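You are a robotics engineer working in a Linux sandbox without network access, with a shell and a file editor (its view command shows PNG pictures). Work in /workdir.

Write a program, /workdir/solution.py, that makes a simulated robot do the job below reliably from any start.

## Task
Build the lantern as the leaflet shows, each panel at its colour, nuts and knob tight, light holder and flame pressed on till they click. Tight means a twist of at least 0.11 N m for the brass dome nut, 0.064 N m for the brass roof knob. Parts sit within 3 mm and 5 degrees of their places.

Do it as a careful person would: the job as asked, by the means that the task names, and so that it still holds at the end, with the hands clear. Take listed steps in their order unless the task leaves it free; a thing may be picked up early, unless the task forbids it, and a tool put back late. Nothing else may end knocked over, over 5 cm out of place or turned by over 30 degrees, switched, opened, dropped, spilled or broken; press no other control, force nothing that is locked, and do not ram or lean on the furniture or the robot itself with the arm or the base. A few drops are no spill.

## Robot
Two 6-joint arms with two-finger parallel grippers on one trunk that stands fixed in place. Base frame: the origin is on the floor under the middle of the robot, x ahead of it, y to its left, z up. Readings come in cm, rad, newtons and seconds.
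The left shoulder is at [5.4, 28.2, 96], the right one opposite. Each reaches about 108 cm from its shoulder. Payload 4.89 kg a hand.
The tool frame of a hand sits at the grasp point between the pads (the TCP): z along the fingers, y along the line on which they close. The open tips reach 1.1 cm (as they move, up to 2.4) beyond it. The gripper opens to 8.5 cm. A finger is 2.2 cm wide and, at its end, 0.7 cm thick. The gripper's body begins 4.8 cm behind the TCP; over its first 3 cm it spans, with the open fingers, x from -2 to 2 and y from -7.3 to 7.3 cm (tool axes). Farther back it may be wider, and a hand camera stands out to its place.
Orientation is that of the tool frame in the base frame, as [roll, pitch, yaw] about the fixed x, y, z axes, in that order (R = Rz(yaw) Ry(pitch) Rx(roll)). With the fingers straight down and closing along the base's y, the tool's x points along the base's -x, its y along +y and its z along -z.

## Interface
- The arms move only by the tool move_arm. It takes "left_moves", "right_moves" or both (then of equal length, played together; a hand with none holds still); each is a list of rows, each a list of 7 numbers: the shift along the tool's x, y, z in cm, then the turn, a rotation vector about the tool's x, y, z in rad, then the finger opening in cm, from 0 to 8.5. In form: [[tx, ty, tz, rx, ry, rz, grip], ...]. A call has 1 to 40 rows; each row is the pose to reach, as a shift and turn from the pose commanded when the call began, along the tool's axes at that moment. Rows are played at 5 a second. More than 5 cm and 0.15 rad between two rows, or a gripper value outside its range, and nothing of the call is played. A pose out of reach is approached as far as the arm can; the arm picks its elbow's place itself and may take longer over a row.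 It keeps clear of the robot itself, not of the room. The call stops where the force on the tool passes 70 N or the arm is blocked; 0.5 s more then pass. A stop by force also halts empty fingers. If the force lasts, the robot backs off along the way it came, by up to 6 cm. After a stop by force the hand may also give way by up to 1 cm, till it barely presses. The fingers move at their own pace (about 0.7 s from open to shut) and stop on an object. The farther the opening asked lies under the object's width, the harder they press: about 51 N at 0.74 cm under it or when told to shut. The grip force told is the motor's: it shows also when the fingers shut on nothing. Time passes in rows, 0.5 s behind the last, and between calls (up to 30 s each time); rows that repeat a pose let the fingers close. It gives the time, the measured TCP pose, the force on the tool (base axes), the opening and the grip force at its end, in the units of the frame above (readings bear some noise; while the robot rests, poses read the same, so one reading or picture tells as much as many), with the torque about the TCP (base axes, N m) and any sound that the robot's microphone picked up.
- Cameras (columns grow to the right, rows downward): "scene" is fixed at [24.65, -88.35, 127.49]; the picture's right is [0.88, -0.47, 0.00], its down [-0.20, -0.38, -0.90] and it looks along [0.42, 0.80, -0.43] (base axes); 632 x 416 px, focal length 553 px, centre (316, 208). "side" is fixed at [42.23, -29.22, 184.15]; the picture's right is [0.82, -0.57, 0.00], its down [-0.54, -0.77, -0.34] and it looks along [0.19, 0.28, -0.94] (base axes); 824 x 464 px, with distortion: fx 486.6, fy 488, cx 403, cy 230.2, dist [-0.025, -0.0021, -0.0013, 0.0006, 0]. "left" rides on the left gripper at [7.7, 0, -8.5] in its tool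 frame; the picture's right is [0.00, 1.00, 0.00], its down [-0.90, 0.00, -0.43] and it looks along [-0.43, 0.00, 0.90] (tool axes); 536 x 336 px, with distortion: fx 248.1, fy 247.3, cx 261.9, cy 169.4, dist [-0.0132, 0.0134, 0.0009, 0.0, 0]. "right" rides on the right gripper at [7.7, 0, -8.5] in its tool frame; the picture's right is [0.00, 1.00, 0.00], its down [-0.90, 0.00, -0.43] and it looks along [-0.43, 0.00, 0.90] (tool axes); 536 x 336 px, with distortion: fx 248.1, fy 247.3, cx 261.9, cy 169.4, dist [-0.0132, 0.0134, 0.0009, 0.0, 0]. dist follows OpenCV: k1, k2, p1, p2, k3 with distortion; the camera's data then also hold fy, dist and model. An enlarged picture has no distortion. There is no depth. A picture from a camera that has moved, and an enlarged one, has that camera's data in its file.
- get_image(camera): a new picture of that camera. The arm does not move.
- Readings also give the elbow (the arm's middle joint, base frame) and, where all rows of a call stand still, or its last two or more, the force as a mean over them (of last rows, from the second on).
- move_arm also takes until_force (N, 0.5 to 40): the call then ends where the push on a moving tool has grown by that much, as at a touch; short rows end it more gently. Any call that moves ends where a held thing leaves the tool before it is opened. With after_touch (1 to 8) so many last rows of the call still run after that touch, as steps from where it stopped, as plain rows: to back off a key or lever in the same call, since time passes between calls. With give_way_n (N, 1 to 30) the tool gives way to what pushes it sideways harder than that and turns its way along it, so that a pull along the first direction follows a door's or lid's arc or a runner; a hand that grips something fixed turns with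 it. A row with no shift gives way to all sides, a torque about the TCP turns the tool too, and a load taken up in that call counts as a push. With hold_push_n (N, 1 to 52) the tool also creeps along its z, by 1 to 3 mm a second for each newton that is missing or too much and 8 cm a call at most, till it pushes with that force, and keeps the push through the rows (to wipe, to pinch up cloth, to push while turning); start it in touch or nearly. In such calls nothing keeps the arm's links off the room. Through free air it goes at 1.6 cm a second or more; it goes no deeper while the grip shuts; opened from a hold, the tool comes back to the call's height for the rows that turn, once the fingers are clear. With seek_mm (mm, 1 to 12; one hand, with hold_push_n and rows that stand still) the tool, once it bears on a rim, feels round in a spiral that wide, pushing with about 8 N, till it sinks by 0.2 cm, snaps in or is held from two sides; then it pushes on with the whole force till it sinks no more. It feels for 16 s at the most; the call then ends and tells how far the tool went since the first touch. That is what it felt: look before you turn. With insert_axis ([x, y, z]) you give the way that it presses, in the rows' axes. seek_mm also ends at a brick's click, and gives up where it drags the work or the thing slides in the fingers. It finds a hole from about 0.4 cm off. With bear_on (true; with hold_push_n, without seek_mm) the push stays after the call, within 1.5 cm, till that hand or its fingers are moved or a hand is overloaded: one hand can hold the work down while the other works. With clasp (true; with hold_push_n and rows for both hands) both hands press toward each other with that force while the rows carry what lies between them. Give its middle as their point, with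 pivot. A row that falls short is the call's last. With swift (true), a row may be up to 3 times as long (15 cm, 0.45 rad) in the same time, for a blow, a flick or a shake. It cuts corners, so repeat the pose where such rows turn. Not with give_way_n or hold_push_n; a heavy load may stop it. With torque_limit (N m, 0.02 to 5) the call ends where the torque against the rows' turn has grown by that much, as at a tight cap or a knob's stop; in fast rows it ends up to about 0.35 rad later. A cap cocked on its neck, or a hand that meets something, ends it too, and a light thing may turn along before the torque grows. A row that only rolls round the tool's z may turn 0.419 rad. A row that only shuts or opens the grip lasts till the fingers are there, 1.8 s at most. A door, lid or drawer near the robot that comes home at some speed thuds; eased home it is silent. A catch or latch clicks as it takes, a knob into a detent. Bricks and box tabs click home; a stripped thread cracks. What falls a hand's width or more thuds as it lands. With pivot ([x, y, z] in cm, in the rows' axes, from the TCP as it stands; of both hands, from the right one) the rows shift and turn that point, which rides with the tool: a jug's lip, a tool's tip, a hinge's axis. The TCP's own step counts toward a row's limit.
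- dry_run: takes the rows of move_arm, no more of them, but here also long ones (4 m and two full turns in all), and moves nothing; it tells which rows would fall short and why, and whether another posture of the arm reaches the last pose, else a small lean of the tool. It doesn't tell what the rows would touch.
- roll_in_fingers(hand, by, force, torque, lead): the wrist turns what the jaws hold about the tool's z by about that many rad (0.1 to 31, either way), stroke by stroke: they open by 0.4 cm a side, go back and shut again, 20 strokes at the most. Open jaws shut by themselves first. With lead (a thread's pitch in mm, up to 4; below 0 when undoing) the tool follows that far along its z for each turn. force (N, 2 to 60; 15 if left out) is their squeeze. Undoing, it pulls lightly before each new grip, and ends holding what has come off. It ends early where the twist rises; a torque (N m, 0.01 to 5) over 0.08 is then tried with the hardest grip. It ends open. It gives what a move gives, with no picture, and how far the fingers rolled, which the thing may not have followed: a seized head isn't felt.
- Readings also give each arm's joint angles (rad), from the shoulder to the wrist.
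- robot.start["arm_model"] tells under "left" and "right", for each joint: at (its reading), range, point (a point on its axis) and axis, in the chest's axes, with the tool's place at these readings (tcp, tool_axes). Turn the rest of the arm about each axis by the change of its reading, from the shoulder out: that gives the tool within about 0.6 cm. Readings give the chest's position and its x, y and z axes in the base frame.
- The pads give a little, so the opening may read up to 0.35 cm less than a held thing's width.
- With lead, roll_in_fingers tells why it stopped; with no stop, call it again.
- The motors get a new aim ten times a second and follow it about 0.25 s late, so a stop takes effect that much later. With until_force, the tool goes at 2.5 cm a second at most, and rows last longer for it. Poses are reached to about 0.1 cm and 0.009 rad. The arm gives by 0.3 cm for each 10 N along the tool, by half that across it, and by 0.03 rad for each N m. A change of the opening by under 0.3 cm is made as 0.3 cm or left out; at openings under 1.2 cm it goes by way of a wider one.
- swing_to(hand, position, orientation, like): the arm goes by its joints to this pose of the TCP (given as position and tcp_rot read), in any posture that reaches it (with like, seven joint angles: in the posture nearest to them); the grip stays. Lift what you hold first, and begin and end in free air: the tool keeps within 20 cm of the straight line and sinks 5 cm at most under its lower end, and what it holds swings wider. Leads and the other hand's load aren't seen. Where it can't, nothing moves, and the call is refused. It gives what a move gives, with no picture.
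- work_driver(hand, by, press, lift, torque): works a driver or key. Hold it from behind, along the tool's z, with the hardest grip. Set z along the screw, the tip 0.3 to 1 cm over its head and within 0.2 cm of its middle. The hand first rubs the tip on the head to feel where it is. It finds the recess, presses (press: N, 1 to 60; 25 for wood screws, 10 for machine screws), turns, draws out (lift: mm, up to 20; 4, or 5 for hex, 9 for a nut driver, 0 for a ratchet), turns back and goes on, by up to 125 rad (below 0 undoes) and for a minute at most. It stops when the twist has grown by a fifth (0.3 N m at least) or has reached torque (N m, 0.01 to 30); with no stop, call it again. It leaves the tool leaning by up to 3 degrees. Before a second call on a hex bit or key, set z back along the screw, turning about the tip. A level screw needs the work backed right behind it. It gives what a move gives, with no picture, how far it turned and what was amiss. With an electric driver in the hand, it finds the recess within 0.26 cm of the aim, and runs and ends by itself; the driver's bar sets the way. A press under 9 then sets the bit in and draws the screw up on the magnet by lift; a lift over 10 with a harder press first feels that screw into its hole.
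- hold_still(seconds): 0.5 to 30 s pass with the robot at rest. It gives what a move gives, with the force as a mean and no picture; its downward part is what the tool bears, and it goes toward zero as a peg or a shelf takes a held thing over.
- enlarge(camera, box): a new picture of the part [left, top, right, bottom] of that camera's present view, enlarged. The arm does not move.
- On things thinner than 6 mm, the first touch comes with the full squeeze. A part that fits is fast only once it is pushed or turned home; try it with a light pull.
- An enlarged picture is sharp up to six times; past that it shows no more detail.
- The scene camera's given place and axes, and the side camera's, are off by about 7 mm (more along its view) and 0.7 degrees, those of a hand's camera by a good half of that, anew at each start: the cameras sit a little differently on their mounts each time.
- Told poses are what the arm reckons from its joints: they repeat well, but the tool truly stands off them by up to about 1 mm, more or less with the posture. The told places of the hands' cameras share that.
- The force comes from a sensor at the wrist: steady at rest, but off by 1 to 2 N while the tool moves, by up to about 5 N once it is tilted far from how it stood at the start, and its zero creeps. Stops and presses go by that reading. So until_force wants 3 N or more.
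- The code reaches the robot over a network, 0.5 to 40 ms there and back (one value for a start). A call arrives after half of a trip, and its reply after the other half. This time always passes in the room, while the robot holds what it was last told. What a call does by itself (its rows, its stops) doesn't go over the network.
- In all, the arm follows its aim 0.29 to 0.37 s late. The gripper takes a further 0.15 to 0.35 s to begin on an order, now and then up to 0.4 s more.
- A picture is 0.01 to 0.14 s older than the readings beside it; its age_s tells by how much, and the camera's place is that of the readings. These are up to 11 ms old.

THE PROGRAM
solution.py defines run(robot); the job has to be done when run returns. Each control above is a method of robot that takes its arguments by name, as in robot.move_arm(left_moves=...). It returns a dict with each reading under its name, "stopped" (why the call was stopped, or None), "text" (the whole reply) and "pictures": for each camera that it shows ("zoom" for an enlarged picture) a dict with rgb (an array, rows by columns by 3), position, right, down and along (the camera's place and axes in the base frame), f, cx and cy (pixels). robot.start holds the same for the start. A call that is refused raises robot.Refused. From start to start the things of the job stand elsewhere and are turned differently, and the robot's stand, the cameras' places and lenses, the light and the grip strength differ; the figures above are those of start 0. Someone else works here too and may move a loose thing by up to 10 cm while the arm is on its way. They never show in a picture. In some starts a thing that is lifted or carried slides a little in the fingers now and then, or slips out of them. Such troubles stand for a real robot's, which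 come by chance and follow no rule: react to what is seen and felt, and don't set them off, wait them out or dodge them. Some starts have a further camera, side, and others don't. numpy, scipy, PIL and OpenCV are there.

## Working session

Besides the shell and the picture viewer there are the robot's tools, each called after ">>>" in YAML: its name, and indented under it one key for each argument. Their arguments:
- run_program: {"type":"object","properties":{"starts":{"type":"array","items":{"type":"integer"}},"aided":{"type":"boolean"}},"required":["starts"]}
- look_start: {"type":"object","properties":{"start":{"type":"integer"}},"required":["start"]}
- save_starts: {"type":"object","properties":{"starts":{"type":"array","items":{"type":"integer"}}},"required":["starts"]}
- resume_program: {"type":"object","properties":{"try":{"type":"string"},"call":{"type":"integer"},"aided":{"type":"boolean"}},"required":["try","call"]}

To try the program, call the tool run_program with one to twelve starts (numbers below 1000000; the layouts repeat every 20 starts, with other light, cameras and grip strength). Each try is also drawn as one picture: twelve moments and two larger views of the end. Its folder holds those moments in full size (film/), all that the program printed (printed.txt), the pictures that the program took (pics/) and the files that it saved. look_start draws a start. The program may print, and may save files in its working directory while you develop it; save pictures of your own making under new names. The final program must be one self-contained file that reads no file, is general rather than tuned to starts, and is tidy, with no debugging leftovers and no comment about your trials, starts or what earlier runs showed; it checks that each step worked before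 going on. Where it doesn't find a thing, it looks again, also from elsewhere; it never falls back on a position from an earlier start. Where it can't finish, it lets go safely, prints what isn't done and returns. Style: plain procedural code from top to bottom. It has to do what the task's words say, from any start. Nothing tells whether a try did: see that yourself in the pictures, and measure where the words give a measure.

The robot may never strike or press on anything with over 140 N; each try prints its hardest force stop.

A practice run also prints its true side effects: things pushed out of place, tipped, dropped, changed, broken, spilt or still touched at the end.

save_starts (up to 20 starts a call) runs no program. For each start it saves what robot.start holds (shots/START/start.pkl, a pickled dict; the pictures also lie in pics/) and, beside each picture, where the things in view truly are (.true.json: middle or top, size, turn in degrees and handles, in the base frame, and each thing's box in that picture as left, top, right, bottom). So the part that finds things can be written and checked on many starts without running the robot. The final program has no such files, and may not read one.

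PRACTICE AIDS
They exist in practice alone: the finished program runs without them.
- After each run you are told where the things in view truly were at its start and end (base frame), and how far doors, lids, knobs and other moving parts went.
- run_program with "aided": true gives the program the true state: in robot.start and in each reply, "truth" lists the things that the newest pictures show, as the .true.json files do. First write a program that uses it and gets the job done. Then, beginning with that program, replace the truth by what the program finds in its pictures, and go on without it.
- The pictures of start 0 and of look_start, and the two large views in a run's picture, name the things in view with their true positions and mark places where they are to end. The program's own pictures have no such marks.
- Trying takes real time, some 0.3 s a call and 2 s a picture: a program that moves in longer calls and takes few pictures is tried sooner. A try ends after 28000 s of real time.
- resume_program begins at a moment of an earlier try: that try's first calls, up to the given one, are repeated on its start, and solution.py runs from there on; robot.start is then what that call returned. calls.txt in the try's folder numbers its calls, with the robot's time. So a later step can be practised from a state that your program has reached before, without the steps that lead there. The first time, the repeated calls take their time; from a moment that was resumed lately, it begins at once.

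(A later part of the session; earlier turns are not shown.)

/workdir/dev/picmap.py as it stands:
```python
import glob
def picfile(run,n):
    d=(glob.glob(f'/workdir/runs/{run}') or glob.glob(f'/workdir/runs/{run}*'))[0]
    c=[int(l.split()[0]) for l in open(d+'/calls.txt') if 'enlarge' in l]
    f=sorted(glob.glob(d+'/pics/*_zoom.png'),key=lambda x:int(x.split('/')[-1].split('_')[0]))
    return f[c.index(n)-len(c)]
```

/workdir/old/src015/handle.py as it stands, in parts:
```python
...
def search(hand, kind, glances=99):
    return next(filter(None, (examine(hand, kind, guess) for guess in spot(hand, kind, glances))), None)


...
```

```bash
cd /workdir && cat src/core.py src/motion.py src/parts.py
```

```text
"""Builds the printed lantern. Lengths are in cm, angles in rad, poses are 4 x 4 matrices in the base frame."""
import cv2
import numpy as np
from scipy.spatial.transform import Rotation

QUARTER = np.pi / 2
UP = np.array([0.0, 0.0, 1.0])
S = {}                                  # the robot, its latest readings and what has been found so far


class Trouble(Exception):
    """A step went wrong; it may be tried again."""


# ---------------------------------------------------------------- geometry

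def vec(*a):
    return np.array(a, float)


def norm(v):
    return float(np.linalg.norm(v))


def unit(v):
    return np.asarray(v, float) / norm(v)


def wrap(a, period=2 * np.pi):
    return (a + period / 2) % period - period / 2


def rot(v):
    return cv2.Rodrigues(np.array(v, float))[0]


def rotvec(R):
    return Rotation.from_matrix(R).as_rotvec()


def rz(a):
    return rot([0, 0, a])


def frame(p=(0, 0, 0), R=np.eye(3)):
    T = np.eye(4)
    T[:3, :3], T[:3, 3] = R, p
    return T


def inv(T):
    return frame(-T[:3, :3].T @ T[:3, 3], T[:3, :3].T)


def apply(T, p):
    return np.asarray(p, float) @ T[:3, :3].T + T[:3, 3]


def bearing(v):
    return float(np.arctan2(v[1], v[0]))


def level(a):
    return vec(np.cos(a), np.sin(a), 0)


def flatten(T):
    return frame(T[:3, 3], rz(bearing(T[:3, 0])))


def raised(T, dz):
    return frame(T[:3, 3] + dz * UP, T[:3, :3])


def at_height(T, z):
    return raised(T, z - T[2, 3])


def shifted(T, x):
    """T moved by x[:3] and turned by x[3:6] about its own origin, in the axes that T is given in."""
    return frame(T[:3, 3] + x[:3], rot(x[3:6]) @ T[:3, :3])


def down(p, yaw=0.0, lean=0.0):
    """Tool pose with the fingers down and the camera facing along yaw; lean tips the fingers that way."""
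    return frame(p, rz(yaw) @ np.diag([-1.0, 1.0, -1.0]) @ rot([0, -lean, 0]))


def box(x, y, z):
    """Corners of a box; each side is a range or a half-width."""
    sides = [s if np.ndim(s) else (-s, s) for s in (x, y, z)]
    return np.array([[a, b, c] for a in sides[0] for b in sides[1] for c in sides[2]], float)


def lathe(profile, at=(0, 0), sides=32):
    """Vertices of a round body from its (radius, height) pairs."""
    a = np.arange(sides) * 2 * np.pi / sides
    return np.concatenate([np.c_[at[0] + r * np.cos(a), at[1] + r * np.sin(a), np.full(sides, z)] for r, z in profile])


# ---------------------------------------------------------------- the arms

OTHER = {'left': 'right', 'right': 'left'}
ARM_SPAN, WRIST_SIDE, WRIST_OFFSET, HAND_LENGTH, ROLL_LIMIT = 81.7, 13.4, 10.0, 24.2, 2.97


def note(reply):
    S['now'] = reply
    S['clicked'] = S['clicked'] or 'snap' in reply['text']
    return reply


def tcp(hand):
    now = S['now']
    return frame(now[hand + '_position'], Rotation.from_euler('xyz', now[hand + '_tcp_rot']).as_matrix())


def opening(hand):
    return S['now'][hand + '_gripper_width']


def force(hand):
    return vec(*S['now'][hand + '_force'])


def tip_reach(width):
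    """How far the fingertips stand beyond the TCP at this opening."""
    return float(np.interp(width, (0, 1.5, 3, 4, 5, 6, 7, 8.5), (2.36, 2.40, 2.31, 2.22, 2.08, 1.87, 1.6, 1.06)))


def finger_shapes(width):
    """Convex pieces, in tool axes, that cover both fingers."""
    tip, y = tip_reach(width), width / 2
    pad = box(1.15, (y, y + 0.9), (tip - 3.9, tip + 0.05))
    link = np.r_[box(1.8, (y, y + 3.0), (tip - 4.5, tip - 3.6)), box(1.9, (0.5, 7.0), (-8, -7))]
    return [piece * (1, side, 1) for piece in (pad, link) for side in (1, -1)]


def posture(hand, T):
    """For a tool pose: the reach that the arm has left, its heading, the wrist's roll, and where its lowest joints are."""
    side = 1 if hand == 'right' else -1
    wrist = T[:3, 3] - HAND_LENGTH * T[:3, 2] - S['shoulder', hand]
    heading = bearing(wrist) - side * np.arcsin(min(1.0, WRIST_SIDE / norm(wrist[:2])))
    across = level(heading + QUARTER)
    axis = np.cross(T[:3, 2], across)
    joint = wrist - WRIST_OFFSET * unit(axis)
    inward, back = side * T[:3, 2] @ across, max(0.0, -T[:3, 2] @ level(heading))
    sound = inward < 0.85 and np.hypot(min(0.0, inward) / 0.6, back / 0.75) < 1      # beyond this the wrist may flip over
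    slack = ARM_SPAN - np.hypot(joint @ level(heading), joint[2]) if sound else -10.0
    roll = np.arctan2(-axis @ T[:3, 1], -axis @ T[:3, 0])
    return slack, heading, roll, S['shoulder', hand] + [joint, joint - side * WRIST_SIDE * across]


def reachable(hand, *poses, spare=0.3):
    return all(slack > spare and abs(roll) < ROLL_LIMIT for slack, _, roll, _ in (posture(hand, T) for T in poses))


def swing_and_yaw(T):
    axis = np.cross(-UP, T[:3, 2])
    swing = axis * np.arctan2(norm(axis), -T[2, 2]) / max(norm(axis), 1e-9)
    return swing, bearing(-rot(-swing) @ T[:3, 0])


def between(hand, A, B, step, turn):
    """Poses along the straight way from A to B; the wrist rolls the way round that its joint allows."""
    (swing_a, yaw_a), (swing_b, yaw_b) = swing_and_yaw(A), swing_and_yaw(B)
    allowed = sum(posture(hand, B)[1:3]) - sum(posture(hand, A)[1:3])
    spin = allowed + wrap(yaw_b - yaw_a - allowed)
    n = int(np.ceil(max(1.0, norm(B[:3, 3] - A[:3, 3]) / step, (abs(spin) + norm(swing_b - swing_a)) / turn)))
    return [frame(A[:3, 3] + t * (B[:3, 3] - A[:3, 3]),
                  rot(swing_a + t * (swing_b - swing_a)) @ down((0, 0, 0), yaw_a + t * spin)[:3, :3])
            for t in np.arange(1, n + 1) / n]


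def play(hand, poses, **options):
    """One move_arm call through these poses. Keeps track of the pose that is commanded afterwards."""
    start = S['aim', hand]
    steps = [inv(start) @ T for T in poses]
    rows = [[float(x) for x in (*D[:3, 3], *rotvec(D[:3, :3]), S['grip', hand])] for D in steps]
    reply = note(S['robot'].move_arm(**{hand + '_moves': rows}, **options))
    now, aim = tcp(hand), poses[-1]
    way = aim[:3, 3] - start[:3, 3]
    if reply['stopped'] and norm(way) > 1e-3:
        aim = frame(start[:3, 3] + unit(way) * ((now[:3, 3] - start[:3, 3]) @ unit(way)), aim[:3, :3])
    if norm(now[:3, 3] - aim[:3, 3]) > (0.15 if norm(force(hand)) < 2.5 and not options else 0.6):
        aim = frame(now[:3, 3], aim[:3, :3])
    S['aim', hand] = now if norm(rotvec(now[:3, :3].T @ aim[:3, :3])) > 0.04 else aim
    if 'left the tool' in (reply['stopped'] or ''):
        S['aim', hand] = now
        loser = OTHER[hand] if OTHER[hand] + ' hand' in reply['stopped'] else hand
        if S['held', loser]:
            raise Trouble('the %s slipped out of the fingers' % part_with(loser))
        return play(hand, poses[int(np.argmin([norm((T - now)[:3, 3]) for T in poses])):], **options)     # it was only touched
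    return reply


def part_with(hand):
    """Notes that the load has left the hand, and where. Returns its name."""
    kind, H = S['held', hand]
    S['held', hand], S['last'] = None, tcp(hand) @ H
    return kind


def go(hand, *targets, grip=None, step=4.0):
    """Moves through free air, by straight lines, from target to target."""
    if grip is not None:
        S['grip', hand] = grip
    poses = [S['aim', hand]]
    for T in targets:
        poses += between(hand, poses[-1], T, min(step, 2.5) if S['held', hand] else step, 0.14) + [T]
    poses = poses[1:]
    while poses:
        turned = [norm(rotvec(S['aim', hand][:3, :3].T @ T[:3, :3])) > 2.9 for T in poses[:40]]
        n = turned.index(True) if any(turned) else len(turned)
        reply = play(hand, poses[:n])
        if reply['stopped']:
            raise Trouble('the %s hand was stopped on its way: %s' % (hand, reply['stopped']))
        poses = poses[n:]
    if norm(tcp(hand)[:3, 3] - targets[-1][:3, 3]) > 0.5:
        play(hand, between(hand, S['aim', hand], targets[-1], 2.0, 0.14)[:39] + [targets[-1]])
    if norm(tcp(hand)[:3, 3] - targets[-1][:3, 3]) > 1.5:
        raise Trouble('the %s hand did not get where it was sent' % hand)


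def begin(robot):
    S.clear()
    S.update(robot=robot, built=[], done=[], things={}, around=[], last=None, failed=[], attempt=0, clicked=False)
    start = note(robot.start)
    for hand in OTHER:
        S['aim', hand], S['grip', hand], S['held', hand] = tcp(hand), 8.5, None
        S['shoulder', hand] = vec(*start['chest position']) + start['arm_model'][hand]['point'][0]
        S['lens', hand] = as_view(hand, start['pictures'][hand])
        S['mount', hand] = inv(tcp(hand)) @ S['lens', hand]['told']
        S['fix', hand] = np.eye(4)


# ---------------------------------------------------------------- the parts
# A model is a list of (surface, convex pieces, pieces that hide them); z runs up from the part's foot.

TABLE, TRAY = 74.0, 74.6                                    # about where things stand
GROUND = (TABLE + TRAY) / 2
BASE_FLOOR, ROD_TOP, POST_HEIGHT, PANEL_HEIGHT, STRIP_HEIGHT = 1.8, 15.7, 12.0, 11.9, 0.9
POST_TOP = BASE_FLOOR + POST_HEIGHT
FRAME_TOP = POST_TOP + 1.0
ROOF_FOOT = FRAME_TOP - 0.74
CORNERS = [vec(5, 5, 0), vec(5, -5, 0), vec(-5, 5, 0), vec(-5, -5, 0)]
SIDES = {'blue': 0.0, 'pink': QUARTER, 'yellow': np.pi, 'green': -QUARTER}      # where each colour's tab faces
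RODS = [lathe([(0.3, BASE_FLOOR), (0.3, ROD_TOP)], c, 8) for c in CORNERS]


def turned(piece, a):
    return piece @ rz(a).T


RIM = [turned(box((6.2, 7.0), 7.0, (0.4, 2.25)), a) for a in SIDES.values()]


def standing(turns=1, span=2 * np.pi):
    return [frame(R=rz(a)) for a in np.arange(turns) * span / turns]


def part_models():
    tab = np.r_[box((6.22, 7.03), 2.0, (2.25, 2.25)), box((7.03, 7.03), 2.0, (1.5, 1.5))]
    top = (POST_HEIGHT, POST_HEIGHT)
    notches = [box((0.5, 1.3), 0.3, top), box(0.3, (-1.3, -0.5), top)]
    models = {
        'base': [('wood', [box(7, 7, (0.4, 2.22))], RODS)] + [(c, [turned(tab, a)], RODS) for c, a in SIDES.items()],
        'holder': [('brass', [lathe([(2.26, 1.3)])], []), ('hole', [lathe([(0.47, 0.3)], sides=16)], [])],
        'light': [('white', [lathe([(1.9, 0), (1.9, 2.3), (1.82, 2.38)])], [])],
        'flame': [('orange', [lathe([(0.62, 0), (0.62, 0.85), (0.65, 1.25), (0.4, 2.0), (0.05, 2.6)], sides=16)], [])],
        'rod': [('steel', [lathe([(0.26, -1.2), (0.26, -0.06), (0.205, 0)], sides=24)], [lathe([(0.4, -1.5), (0.4, -1.0)], sides=8)])],
        'post': [('wood', [box(1.1, 1.1, (0, POST_HEIGHT))], notches),
                 ('hole', [lathe([(0.32, POST_HEIGHT)], sides=16), box((0.59, 1.1), 0.21, top),
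                           box(0.21, (-1.1, -0.59), top)], [box((1, 1.3), 0.4, top), box(0.4, (-1.3, -1), top)])],
        'top': [('wood', [box(7, 7, (0, 1))], [])],
        'frame': [('wood', [turned(box((3.19, 7), (-7, 3.19), (0, 1)), a) for a in SIDES.values()], []),
                  ('hole', [lathe([(0.35, 1)], c, 16) for c in CORNERS], [])],
        'nut': [('brass', [lathe([(0.876, 0), (0.876, 1.15), (0.75, 1.52), (0.4, 1.72), (0.05, 1.8)], sides=24)], [])],
        'roof': [('black', [np.r_[box(3.69, 3.69, (0.74, 0.98)), box(1.18, 1.18, (2.75, 2.75))],
                            box(1.18, 1.18, (2.75, 3.96))], [])],
        'knob': [('brass', [lathe([(0.76, 0), (0.76, 1.06)], sides=24),
                            lathe([(0.7, 1.15), (1.1, 1.5), (1.1, 2.4), (0.9, 2.7), (0.55, 2.85)], sides=24)], [])]}
    models.update({colour: [(colour, [box(0.15, 4.3, (STRIP_HEIGHT, PANEL_HEIGHT))], [])] for colour in SIDES})
    return models


MODELS = part_models()
UNSEEN = {'holder': [lathe([(2.25, 0), (2.25, 1.38)])], 'roof': [box(3.1, 3.1, (0, 0.74)), lathe([(0.28, 3.96), (0.28, 4.85)], sides=8)],
          'light': [lathe([(0.25, 2.38), (0.25, 3.05)], sides=8)],
          **dict.fromkeys(SIDES, [box(0.15, 4.3, (0, STRIP_HEIGHT))])}      # pieces whose outline is of no use


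def pieces_of(kind):
    return [piece for _, pieces, _ in MODELS[kind] for piece in pieces] + UNSEEN.get(kind, [])


def corners_of(kind):
    return np.concatenate(pieces_of(kind))


def middle(kind, T):
    points = corners_of(kind)
    return apply(T, (points.min(0) + points.max(0)) / 2)


def size_of(kind):
    return norm(np.ptp(corners_of(kind), axis=0)) / 2


def lowest(kind, T):
    return apply(T, corners_of(kind))[:, 2].min()


def turned_over(kind, T):
    """The pose, end for end, in which the part shows about the same outline as at T."""
    z = np.concatenate(MODELS[kind][0][1])[:, 2]
    return T @ frame((z.min() + z.max()) * UP, np.diag([1.0, -1.0, -1.0]))


def lying(kind, tilts=(0.0,), turns=16, span=2 * np.pi, spin=0.0):
    """Poses of a part on its side, its head raised by each of the tilts."""
    tipped = [rot([0, QUARTER - tilt, 0]) @ rot([spin, 0, 0]) for tilt in tilts]
    return [T @ frame(-(corners_of(kind) @ R.T)[:, 2].min() * UP, R) for R in tipped for T in standing(turns, span)]


# How parts are laid out, how else they may lie after a fall, and how they may lean on something.
STANDING = {'base': standing(36), 'top': standing(12, QUARTER), 'frame': standing(12, QUARTER), 'post': standing(6, QUARTER),
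            'roof': standing(9, QUARTER), **{kind: standing() for kind in ('holder', 'light', 'flame', 'nut', 'knob')},
            **{colour: [frame(R=rz(QUARTER)) @ T for T in standing(24, np.pi)] for colour in SIDES}}
LYING = {'flame': lying('flame', [-0.1]), 'nut': lying('nut', turns=12), 'knob': lying('knob', [0.19])}
FALLEN = {'light': lying('light', (0, -1.22), 12), 'post': lying('post', [0], 20, np.pi), 'roof': lying('roof', [-0.75], 24),
          'knob': lying('knob', [-QUARTER], 1), **{colour: lying(colour, [0], 20, np.pi) for colour in SIDES}}
ON_EDGE = {colour: lying(colour, [QUARTER], 24, np.pi, QUARTER) for colour in SIDES}
PROPPED = {'post': lying('post', (0.25, 0.5, 0.8, 1.1, 1.35), 32),
           **{colour: [T for spin in (0, QUARTER) for T in lying(colour, (0.3, 0.6, 0.9, 1.25), 30, spin=spin)] for colour in SIDES}}
GRAIN = {'base': 0.35, 'top': 0.3, 'frame': 0.25, 'roof': 0.3, 'holder': 0.2, 'light': 0.2, 'post': 0.2, 'nut': 0.12,
         'knob': 0.12, 'flame': 0.12, **dict.fromkeys(SIDES, 0.3)}      # the detail at which each part is searched for
```

```bash
cd /workdir && sed -n 1,174p src/detect.py | grep -n "def room" -A45; grep -n "def persist" -A60 src/steps.py
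```

```text
161:def room(view, centre, half, own=None):
162-    """A function that gives, for points near centre, the distance to anything in the view that is not bare top."""
163-    grain = half / 80
164-    grid = ground(centre, half, grain, centre[2])
165-    uv, valid = seen(view, grid)
166-    light, u, v = cv2.split(sample(tints(view) - S['grey', view['camera']], uv))
167-    taken = (np.hypot(u, v) > 0.17) | (light > 0.3) | (valid == 0)
168-    if own is not None:
169-        mine = paint(view['open'].shape, [project(view, apply(own[1], piece)) for piece in pieces_of(own[0])])
170-        taken &= cv2.dilate(sample(mine, uv), np.ones((5, 5), np.uint8)) == 0
171-    taken = cv2.morphologyEx(taken.astype(np.uint8), cv2.MORPH_OPEN, np.ones((2, 2), np.uint8))
172-    taken |= paint(taken.shape, [(piece - grid[0, 0])[:, :2] / grain for piece in S['things'].values()])      # some are too grey to show
173-    distance = cv2.distanceTransform(1 - taken, cv2.DIST_L2, 5) - cv2.distanceTransform(taken, cv2.DIST_L2, 5)
174-    return lambda points: grain * sample(distance, (points[None, :, :2] - grid[0, 0, :2]) / grain)[0]
354:def persist(step, *arguments):
355-    """Does a step. When it goes wrong, the hands back off and it begins again from where things now are."""
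356-    S.update(last=None, failed=[], clicked=False)
357-    troubles = []
358-    while len(troubles) < 16 and sum('not to be found' in trouble for trouble in troubles) < 2:
359-        S['attempt'] = len(troubles)
360-        try:
361-            if troubles:
362-                back_off()
363-            return step(*arguments)
364-        except (Trouble, S['robot'].Refused) as trouble:
365-            troubles.append(str(trouble))
366-    raise Trouble(troubles[-1])
367-
368-
369-def get_bearings():
370-    S['base'] = calibrate('right', 'base')
371-    S['leaflet'] = S['base'][:3, 3] + (14.5, 0, 0)
372-    take_stock(survey(*lookouts('roof')[0]), ['roof'])
373-    calibrate('left', 'post', S['base'][2, 3] + TRAY - TABLE)
374-    take_stock(survey(*lookouts('post')[0]), ['post', *SIDES])
375-
376-
377-def stand_clear():
378-    """Puts down whatever a hand still holds, and takes both hands away from the lantern."""
379-    if carrier() and S['width', carrier()] > 7:
380-        hand_over(carrier(), [])
381-    if carrier():
382-        set_down(carrier())
383-    park('left')
384-    park('right')
385-
386-
387-JOB = [('finding the base', get_bearings), ('light holder', put_holder), ('drawing the base near', draw_near),
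388-       ('tea light', put_light), ('flame', put_flame),
389-       *[('post', put_post, a) for a in (-QUARTER, np.pi, 0.0, QUARTER)],
390-       *[(colour + ' panel', put_panel, colour) for colour in ('blue', 'yellow', 'pink', 'green')],
391-       ('squaring the posts', square_posts), ('top frame', put_frame),
392-       *[('nut', put_nut, CORNERS[k]) for k in (0, 3, 1, 2)], ('roof', put_roof), ('knob', put_knob)]
393-
394-
395-def run(robot):
396-    begin(robot)
397-    for number, (_, step, *arguments) in enumerate(JOB):
398-        try:
399-            persist(step, *arguments)
400-        except Trouble as trouble:
401-            print('Stopped: %s. Not done: %s.' % (trouble, ', '.join(name for name, *_ in JOB[number:])))
402-            break
403-    else:
404-        print('The lantern is built.')
405-    try:
406-        persist(stand_clear)
407-    except Trouble as trouble:
408-        print('The hands could not be taken away: %s.' % trouble)
```

View /workdir/start0/pics/000_side.png

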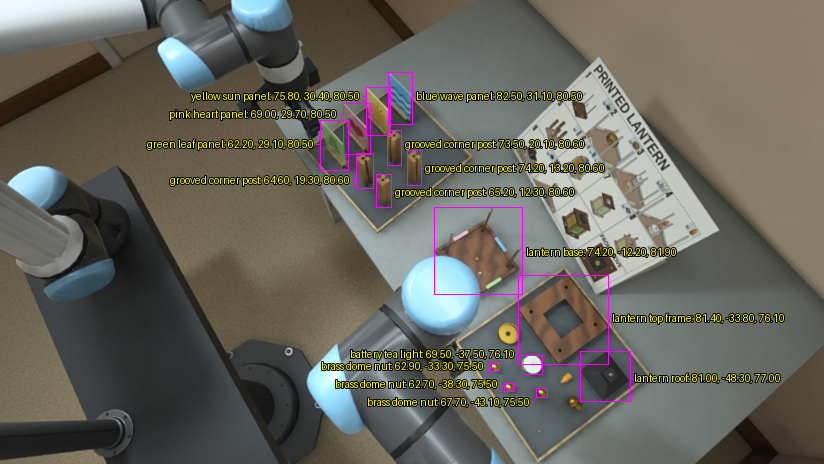

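```bash
cd /workdir && cat dev/wrap.py | head -120; cat lastex.py; ls runs | tail -15; cat /tmp/t9.py | head -40
```

```text
# ==== dev instrumentation
import pickle, traceback, time, re, base64, zlib
import sys
LAST=[]; LOG=[]; CALLS=[0]; KEEP=[]
np.set_printoptions(suppress=True,linewidth=220,precision=2)
def L(*a): LOG.append('%4d %6.1f '%(CALLS[0],S.get('now',{}).get('time',0))+' '.join(str(x) for x in a))
class TimeUp(BaseException): pass
CAP=[4200,1e9]
class StepUp(BaseException): pass
class Spy:
    def __init__(s,r): s.r=r; s.start=r.start; s.Refused=r.Refused; s.truth={}
    def __getattr__(s,n):
        f=getattr(s.r,n)
        def g(**k):
            if S['now']['time']>CAP[0]: raise TimeUp()
            if S['now']['time']>CAP[1]: CAP[1]=1e9; raise StepUp('step time')
            CALLS[0]+=1; rep=f(**k)
            if 'truth' in rep: s.last=rep['truth']
            if n not in('enlarge',):
                opt={a:b for a,b in k.items() if not a.endswith('_moves')}
                h='left' if 'left_moves' in k or k.get('hand')=='left' else 'right'
                if 'time' in rep: S['now']=rep
                extra=[l for l in rep['text'].split('\n') if not re.match(r'(left|right)(_| joints allow)|time|chest|camera|picture',l) and l.strip()]
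                if opt or extra or rep.get('stopped'):
                    L('  ',n[:4],h[0],opt,np.array(rep.get(h+'_position',0)),'F',np.array(rep.get(h+'_force',0)).round(1),'w',rep.get(h+'_gripper_width'),'|',re.sub(r' \(\w+ hand\): the force on the tool changed.*?tool got',' TOUCH',' '.join(extra))[:400])
            return rep
        return g
def _overlay(view,model,T):
    im=np.ascontiguousarray(view['rgb'].clip(0,255).astype('u1'))
    hands=[apply(inv(T),c) for c in view.get('fingers',[])]
    for name,pieces,covers in model:
        P,N=outline(view,pieces,covers+hands,T,7)
        for u in to_pixels(view,apply(T,P)): cv2.circle(im,(int(round(u[0]*16)),int(round(u[1]*16))),12,(0,255,255),-1,cv2.LINE_AA,4)
    return im
_fit=fit; NF=[0]
def fit(model,place,spread,views,*a,**k):
    x,share=_fit(model,place,spread,views,*a,**k); NF[0]+=1
    kind=next((n for n,m in MODELS.items() if m[0][1] is model[0][1]),'x')
    LAST[:]=['#%d %s n%d sh %.2f'%(NF[0],kind,len(views),share)]
    if sys._getframe(1).f_code.co_name=='refit': return x,share
    if sys._getframe(1).f_code.co_name not in('measure',): L('  fit',LAST[0],np.round(x,2).tolist())
    cv2.imwrite('f%03d_%s.jpg'%(NF[0],kind),np.hstack([_overlay(v,model,place(x,v))[:330] for v in views[-3:]])[:,:,::-1])
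    return x,share
def _pose(T): return '%s yaw %.1f tilt %.1f'%(T[:3,3],np.degrees(bearing(T[:3,0])),np.degrees(np.arccos(np.clip(T[2,2],-1,1))))
def _near(kind,T):
    l=[t for t in getattr(S['robot'],'last',[]) if isinstance(t,dict) and {'light':'tea light'}.get(kind,kind) in t['name']] if 'last' in S['robot'].__dict__ else []
    if not l: return ''
    m=middle(kind,T); t=min(l,key=lambda t:norm(vec(*t['centre'])-m))
    return 'TRUE %s z%s y%s t%s'%(t['centre'][:2],t['foot_top_z'][0],t['yaw'],t.get('tilt',''))
_measure=measure
def measure(kind,*a,**k):
    share,T=_measure(kind,*a,**k); L('  meas',LAST[0],_pose(T),_near(kind,T)); return share,T
_agree=agreement
def agreement(*a):
    r=_agree(*a); LOG[-1]+=' ag %.2f'%r; return r
_detect=detect
def detect(view,kind,*a,**k):
    r=_detect(view,kind,*a,**k)
    if r and sys._getframe(2).f_code.co_name!='survey': L('  detect',kind,'z%.1f'%a[1][2],' '.join('%.2f(%.0f,%.0f)%s'%(s,*middle(kind,T)[:2],'t%d'%np.degrees(np.arccos(np.clip(T[2,2],-1,1))) if T[2,2]<.99 else '') for s,T in r[:5]))
    return r
def _traced(n):
    f=globals()[n]
    def g(*a,**k):
        L(n,*[x for x in a if isinstance(x,(str,int))])
        try: r=f(*a,**k)
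        except Trouble as e: L('!!',n,e); raise
        if isinstance(r,np.ndarray) and r.shape==(4,4): L('  ->',n,_pose(r))
        elif isinstance(r,(bool,np.bool_,float)): L('  ->',n,round(float(r),2))
        return r
    globals()[n]=g
for _n in list(globals()):
    if _n.startswith('put_') or _n in('calibrate','take','set_down','square_posts','press','free_place','find_lantern','hand_over','draw_near','hover','enter','seat','screw_on','locate','is_there','seems_unmoved','back_off','get_bearings','straddle','bring','nudge','drag'): _traced(_n)
_check=check_hold
def check_hold(hand,*a):
    kind,H=S['held',hand]; n=NF[0]; keep={}
    global look
    l0=look
    def l1(*a,**k): keep['v']=l0(*a,**k); return keep['v']
    look=l1
    try: return _check(hand,*a)
    except Trouble as e: L('!! check_hold',e); raise
    finally:
        look=l0
        if S['held',hand] and 'v' in keep:
            N=S['held',hand][1]; v=keep['v']; T=inv(eye(v))@v['tool']@N
            sh=_fit(MODELS[kind],lambda x,view:T,[1e-4],[v],(.05,))[1]
            L('  hold #%d'%NF[0],hand[0],kind,'fits',NF[0]-n,'sh %.2f'%sh,'d',apply(N@inv(H),(0,0,1.2))-(0,0,1.2),'rot',rotvec((N@inv(H))[:3,:3]))
            cv2.imwrite('f%03d_hold.jpg'%NF[0],_overlay(v,MODELS[kind],T)[:,:,::-1])
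_choose=choose_grip
def choose_grip(kind,*a):
    r=_choose(kind,*a)
    if r is None: L('  grip none'); return r
    G=r[2]; L('  grip',r[0],G[:3,3],'z',G[:3,2],'x',G[:3,0],'w',r[3],r[4]); return r
_meeting=meeting
def meeting(*a):
    r=_meeting(*a); G=r[0]@r[1]; L('  meeting',G[:3,3],'takes',G[:3,2],'gives',(r[0]@inv(S['held',a[0]][1]))[:3,2],'tips',apply(r[1],(0,0,2.36)),'views',len(r[2])); return r
_examine=examine
def examine(kind,*a):
    r=_examine(kind,*a); L('  examined',kind,'q %.2f'%r[0],_pose(r[1])); return r
_strip=by_strip
def by_strip(c,T,views):
    r=_strip(c,T,views); L('  strip',sys._getframe(1).f_code.co_name,'kept' if r is T else 'FLIPPED','up %.2f'%r[2,2]); return r
_play=play; RES=[]
def play(hand,poses,**o):
    a=S['aim',hand]; r=_play(hand,poses,**o); n=tcp(hand)
    RES.append('%4d %s n%-2d move %s err mm %s rot mrad %s F %s w %.2f %.0fN %s'%(CALLS[0],hand[0],len(poses),poses[-1][:3,3]-a[:3,3],10*(n[:3,3]-poses[-1][:3,3]),(1000*rotvec(n[:3,:3]@poses[-1][:3,:3].T)).round(),force(hand).round(1),opening(hand),S['now'][hand+'_gripper_force'],o or ''))
    return r
import random
INJECT={'p':{},'due':{},'rnd':random.Random(0),'n':{}}
_close=close_on
def close_on(hand,kind,*a):
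    _close(hand,kind,*a); r=INJECT['rnd']; k='panel' if kind in SIDES else kind
    INJECT['due'][hand]=None
    if r.random()<INJECT['p'].get(k,0) and S['attempt']==0:
        INJECT['due'][hand]=r.uniform(.8,3.) if r.random()<.3 else r.uniform(3,75); L('  will drop',kind,'after %.0f'%INJECT['due'][hand])
_move=Spy.__getattr__
def _getattr(s,n):
    g=_move(s,n)
"""lastex.py RUN_startK:call ... : the pictures of the last examine before that call -> /tmp/a.png"""
import sys,re,cv2,numpy as np,os
exec(open('/workdir/dev/picmap.py').read())
T=[]
for a in sys.argv[1:]:
    run,c=a.split(':'); c=int(c)
    ex=[int(l.split()[0]) for l in open(f'/workdir/runs/{run}/log.txt') if ' examined ' in l and int(l.split()[0])<=c][-1]
    cs=[int(l.split()[0]) for l in open(f'/workdir/runs/{run}/calls.txt') if 'enlarge' in l and int(l.split()[0])<=ex][-int(os.environ.get('N',1)):]
    for n in cs:
        t=cv2.resize(cv2.imread(picfile(run,n)),(430,270)); cv2.putText(t,f'{run[4:]} {n}',(3,16),0,.55,(0,255,255),2); T.append(t)
C=min(3,len(T)); T+=[T[0]*0]*(-len(T)%C)
cv2.imwrite('/tmp/a.png',np.vstack([np.hstack(T[i:i+C]) for i in range(0,len(T),C)]))
025_start69
025_start70
025_start71
027_start72
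027_start73
027_start74
027_start75
027_start76
027_start77
027_start78
027_start79
027_start80
027_start81
027_start82
027_start83
import re,glob,collections,numpy as np
rows=[]
for f in sorted(glob.glob('/workdir/runs/027_start*/log.txt')):
    L=open(f).read().split('\n'); first=False; seq=''
    for i,l in enumerate(L):
        if 'DROPPED' in l: first=True
        if 'TRIAL' in l:
            m=re.search(r'push (\d+) lean (\S+) extra (\S+) along (\S+) near (\S+) far (\S+) (\w) at \[(.*?)\] z0 (\S+)',l)
            me=[x for x in L[max(0,i-40):i] if ' meas ' in x][-1]; t=float(re.search(r'tilt (\S+)',me)[1]); 
            push,lean,extra,along,near,far=map(float,m.groups()[:6]); z0=float(m[9])
            ok=bool(re.search(r'OK w 8\.6',l))
            cls='prop' if abs(near-far)>.45 or abs(t-90)>2.5 else ('table' if z0<74.5 and near<.65 else 'tray' if near<.7 else 'high')
            rows.append((cls,ok,push,lean,extra,abs(along)>1.5,first,f[-10:-8],int(l.split()[0]),near,far,t)); first=False
for c in('table','tray','high','prop'):
    R=[r for r in rows if r[0]==c]; print(c,sum(r[1] for r in R),'/',len(R),'first rests',sum(r[6] for r in R))
    for k,n in((2,'push'),(3,'lean'),(4,'extra'),(5,'off')):
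        print('    ',n,{v:'%d/%d'%(sum(r[1] for r in R if r[k]==v),sum(r[k]==v for r in R)) for v in sorted({r[k] for r in R})})
    print('     fails',' '.join('%s:%d'%(r[7],r[8]) for r in R if not r[1])[:400])
```

```bash
cd /workdir && cat > /tmp/s1.py <<'E'
import re,glob,cv2,numpy as np
exec(open('/workdir/dev/picmap.py').read())
T=[]
for f in sorted(glob.glob('/workdir/runs/027_start*/log.txt')):
    run=f.split('/')[-2]; L=open(f).read().split('\n'); want=False
    for l in L:
        if 'DROPPED' in l: want=True
        if want and ' examined ' in l and float(re.search(r'q (\S+)',l)[1])>0.9:
            ex=int(l.split()[0]); want=False
            n=[int(x.split()[0]) for x in open(f'/workdir/runs/{run}/calls.txt') if 'enlarge' in x and int(x.split()[0])<=ex][-1]
            t=cv2.resize(cv2.imread(picfile(run,n)),(320,200)); cv2.putText(t,f'{run[-2:]} {n} t{re.search(r"tilt (\S+)",l)[1]}',(3,16),0,.55,(0,255,255),2); T.append(t)
print(len(T))
T=T[:42]; T+=[T[0]*0]*(-len(T)%6)
cv2.imwrite('/tmp/a.png',np.vstack([np.hstack(T[i:i+6]) for i in range(0,len(T),6)]))
E
python3 /tmp/s1.py 2>&1 | tail -3; tail -30 dev/wrap.py | cut -c1-220; cat dev/lib.py | head -60
```

```text
52
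def _getattr(s,n):
    g=_move(s,n)
    if n!='move_arm': return g
    def m(**k):
        h='left' if 'left_moves' in k else 'right'; rows=k[h+'_moves']; due=INJECT['due'].get(h)
        if due is None or not S['held',h] or rows[-1][6]>opening(h)+.2: return g(**k)
        way=np.cumsum(np.linalg.norm(np.diff(np.r_[np.zeros((1,3)),np.array(rows)[:,:3]],axis=0),axis=1))
        if way[-1]<due or S['width',h]>7 or sys._getframe(2).f_code.co_name=='x':
            INJECT['due'][h]=max(.1,due-way[-1]); return g(**k)
        i=int(np.argmax(way>=due)); INJECT['due'][h]=None
        rep=g(**{**k,h+'_moves':rows[:i+1]})
        if rep['stopped']: return rep
        g(**{h+'_moves':[[0.]*6+[float(min(8.5,opening(h)+1.0))]]*5}); rep=dict(g(**{h+'_moves':[[0.]*6+[rows[-1][6]]]*3}))
        L('  !! INJECTED drop of',S['held',h][0],'at',np.array(rep[h+'_position'])); rep['stopped']='(%s hand): the held thing left the tool'%h; return rep
    return m
Spy.__getattr__=_getattr
def checkpoint(name):
    L('CHECKPOINT',name)
    pickle.dump({k:v for k,v in S.items() if k not in('robot','now')}|{'calls':CALLS[0]},open('ck_%s.pkl'%name,'wb'))
def restore(robot,blob):
    S.clear(); S.update(pickle.loads(zlib.decompress(base64.b64decode(blob)))); CALLS[0]=S.pop('calls'); S['robot']=robot; S['now']=robot.start
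def run(robot):
    t0=time.time()
    try: main(Spy(robot))
    except TimeUp: L('!! TIME UP'); print('TIME UP')
    except Exception as e:
        L(traceback.format_exc()); print('FAILED',traceback.format_exc()[-200:])
    print('calls',CALLS[0],'cpu %.0f'%time.process_time(),'real %.0f'%(time.time()-t0))
    open('res.txt','w').write('\n'.join(RES)+'\n')
    open('log.txt','w').write('\n'.join(LOG)+'\n')
import json,glob,os,pickle,sys
from scipy.optimize import least_squares
for _f in os.environ.get('PARTS','core motion vision parts detect').split():
    exec(open(f'/workdir/src/{_f}.py').read())
np.set_printoptions(suppress=True,linewidth=180,precision=3)
for c in ('left','right','scene','side'): S['fix',c]=np.eye(4); S['grey',c]=np.float32([4.9,-.04,.01])
exec(open('/workdir/dev/picmap.py').read())
def load(run,n,cam):
    f=picfile(run,n) if run>'006' else glob.glob(f'/workdir/runs/{run}*/pics/{n:03d}_*.png')[0]
    p=json.load(open(f[:-4]+'.json')); p['rgb']=cv2.imread(f)[:,:,::-1].copy()
    return as_view(cam,p)
def draw(view,model,T,up=1):
    im=np.ascontiguousarray(cv2.resize(view['rgb'],None,fx=up,fy=up,interpolation=cv2.INTER_CUBIC).clip(0,255).astype('u1'))
    hands=[apply(inv(T),c) for c in view.get('fingers',[])]
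    for name,pieces,covers in model:
        P,N=outline(view,pieces,covers+hands,T)
        for u in (to_pixels(view,apply(T,P))+.5)*up-.5:
            cv2.circle(im,(int(round(u[0]*16)),int(round(u[1]*16))),10,(0,255,255),-1,cv2.LINE_AA,4)
    return im
def sheet(ims,out='/tmp/a.png',cols=3):
    H=max(i.shape[0] for i in ims);W=max(i.shape[1] for i in ims)
    M=np.zeros((H*((len(ims)+cols-1)//cols),W*cols,3),'u1')
    for k,i in enumerate(ims): M[k//cols*H:k//cols*H+i.shape[0],k%cols*W:k%cols*W+i.shape[1]]=i
    cv2.imwrite(out,M[:,:,::-1])
def geofit(build,g0,views,place,gs,reaches=(.25,.15,.1,.06,.05)):
    """joint fit of geometry and pose: build(g)->model, place(g,view)->T"""
    g=np.array(g0,float); g0=g.copy()
    for reach in reaches:
        obs=[]
        for v in views:
            T=place(g,v)
            for k,(name,pieces,covers) in enumerate(build(g)):
                P,N=outline(v,pieces,covers,T)
                if len(P)<3: continue
                q=apply(T,P);uv=to_pixels(v,q);sc=v['f']/np.median(q[:,2])
                o,s=edge_offsets(v,name,uv,N,max(3,reach*sc)); m=s>0.04
                obs.append((v,k,(uv+N*o[:,None])[m],sc))
        def res(g):
            M=build(g); out=[]
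            for v,k,e,sc in obs:
                T=place(g,v); d=[]
                for p in M[k][1]:
                    uv=to_pixels(v,apply(T,p)); pg=uv[hull(uv)]; ed=np.roll(pg,-1,0)-pg
                    n=np.c_[ed[:,1],-ed[:,0]]/(np.linalg.norm(ed,axis=1)[:,None]+1e-9)
                    d.append((e@n.T-(pg*n).sum(1)).max(1))
                out.append(np.min(d,0)/sc/0.02)
            return np.concatenate(out+[(g-g0)/gs])
        r=least_squares(res,g,loss='cauchy',f_scale=max(.5,reach/.1),diff_step=None,max_nfev=15); g=r.x
    print('inl',np.mean(np.abs(r.fun)<1.25).round(2),'med',(np.median(np.abs(r.fun))*.2).round(3),'mm')
    return g
def views(run,s):
    V=pickle.load(open(glob.glob(f'/workdir/runs/{run}_start{s}/views.pkl')[0],'rb'))
    for k,l in V.items():
        if k!='truth':
            for v in l: v['rgb']=v['rgb'].astype('f4')
    if 'survey' in V: S['grey','right']=table_grey(V['survey']); S['grey','left']=table_grey(V['lsurvey'])
    return V
def true(V,n,k=None):
    l=[frame([*t['centre'][:2],t['foot_top_z'][0]],rz(np.radians(t['yaw']+90))) for t in V['truth'] if n in t['name']]
    return l if k is None else l[k]
```

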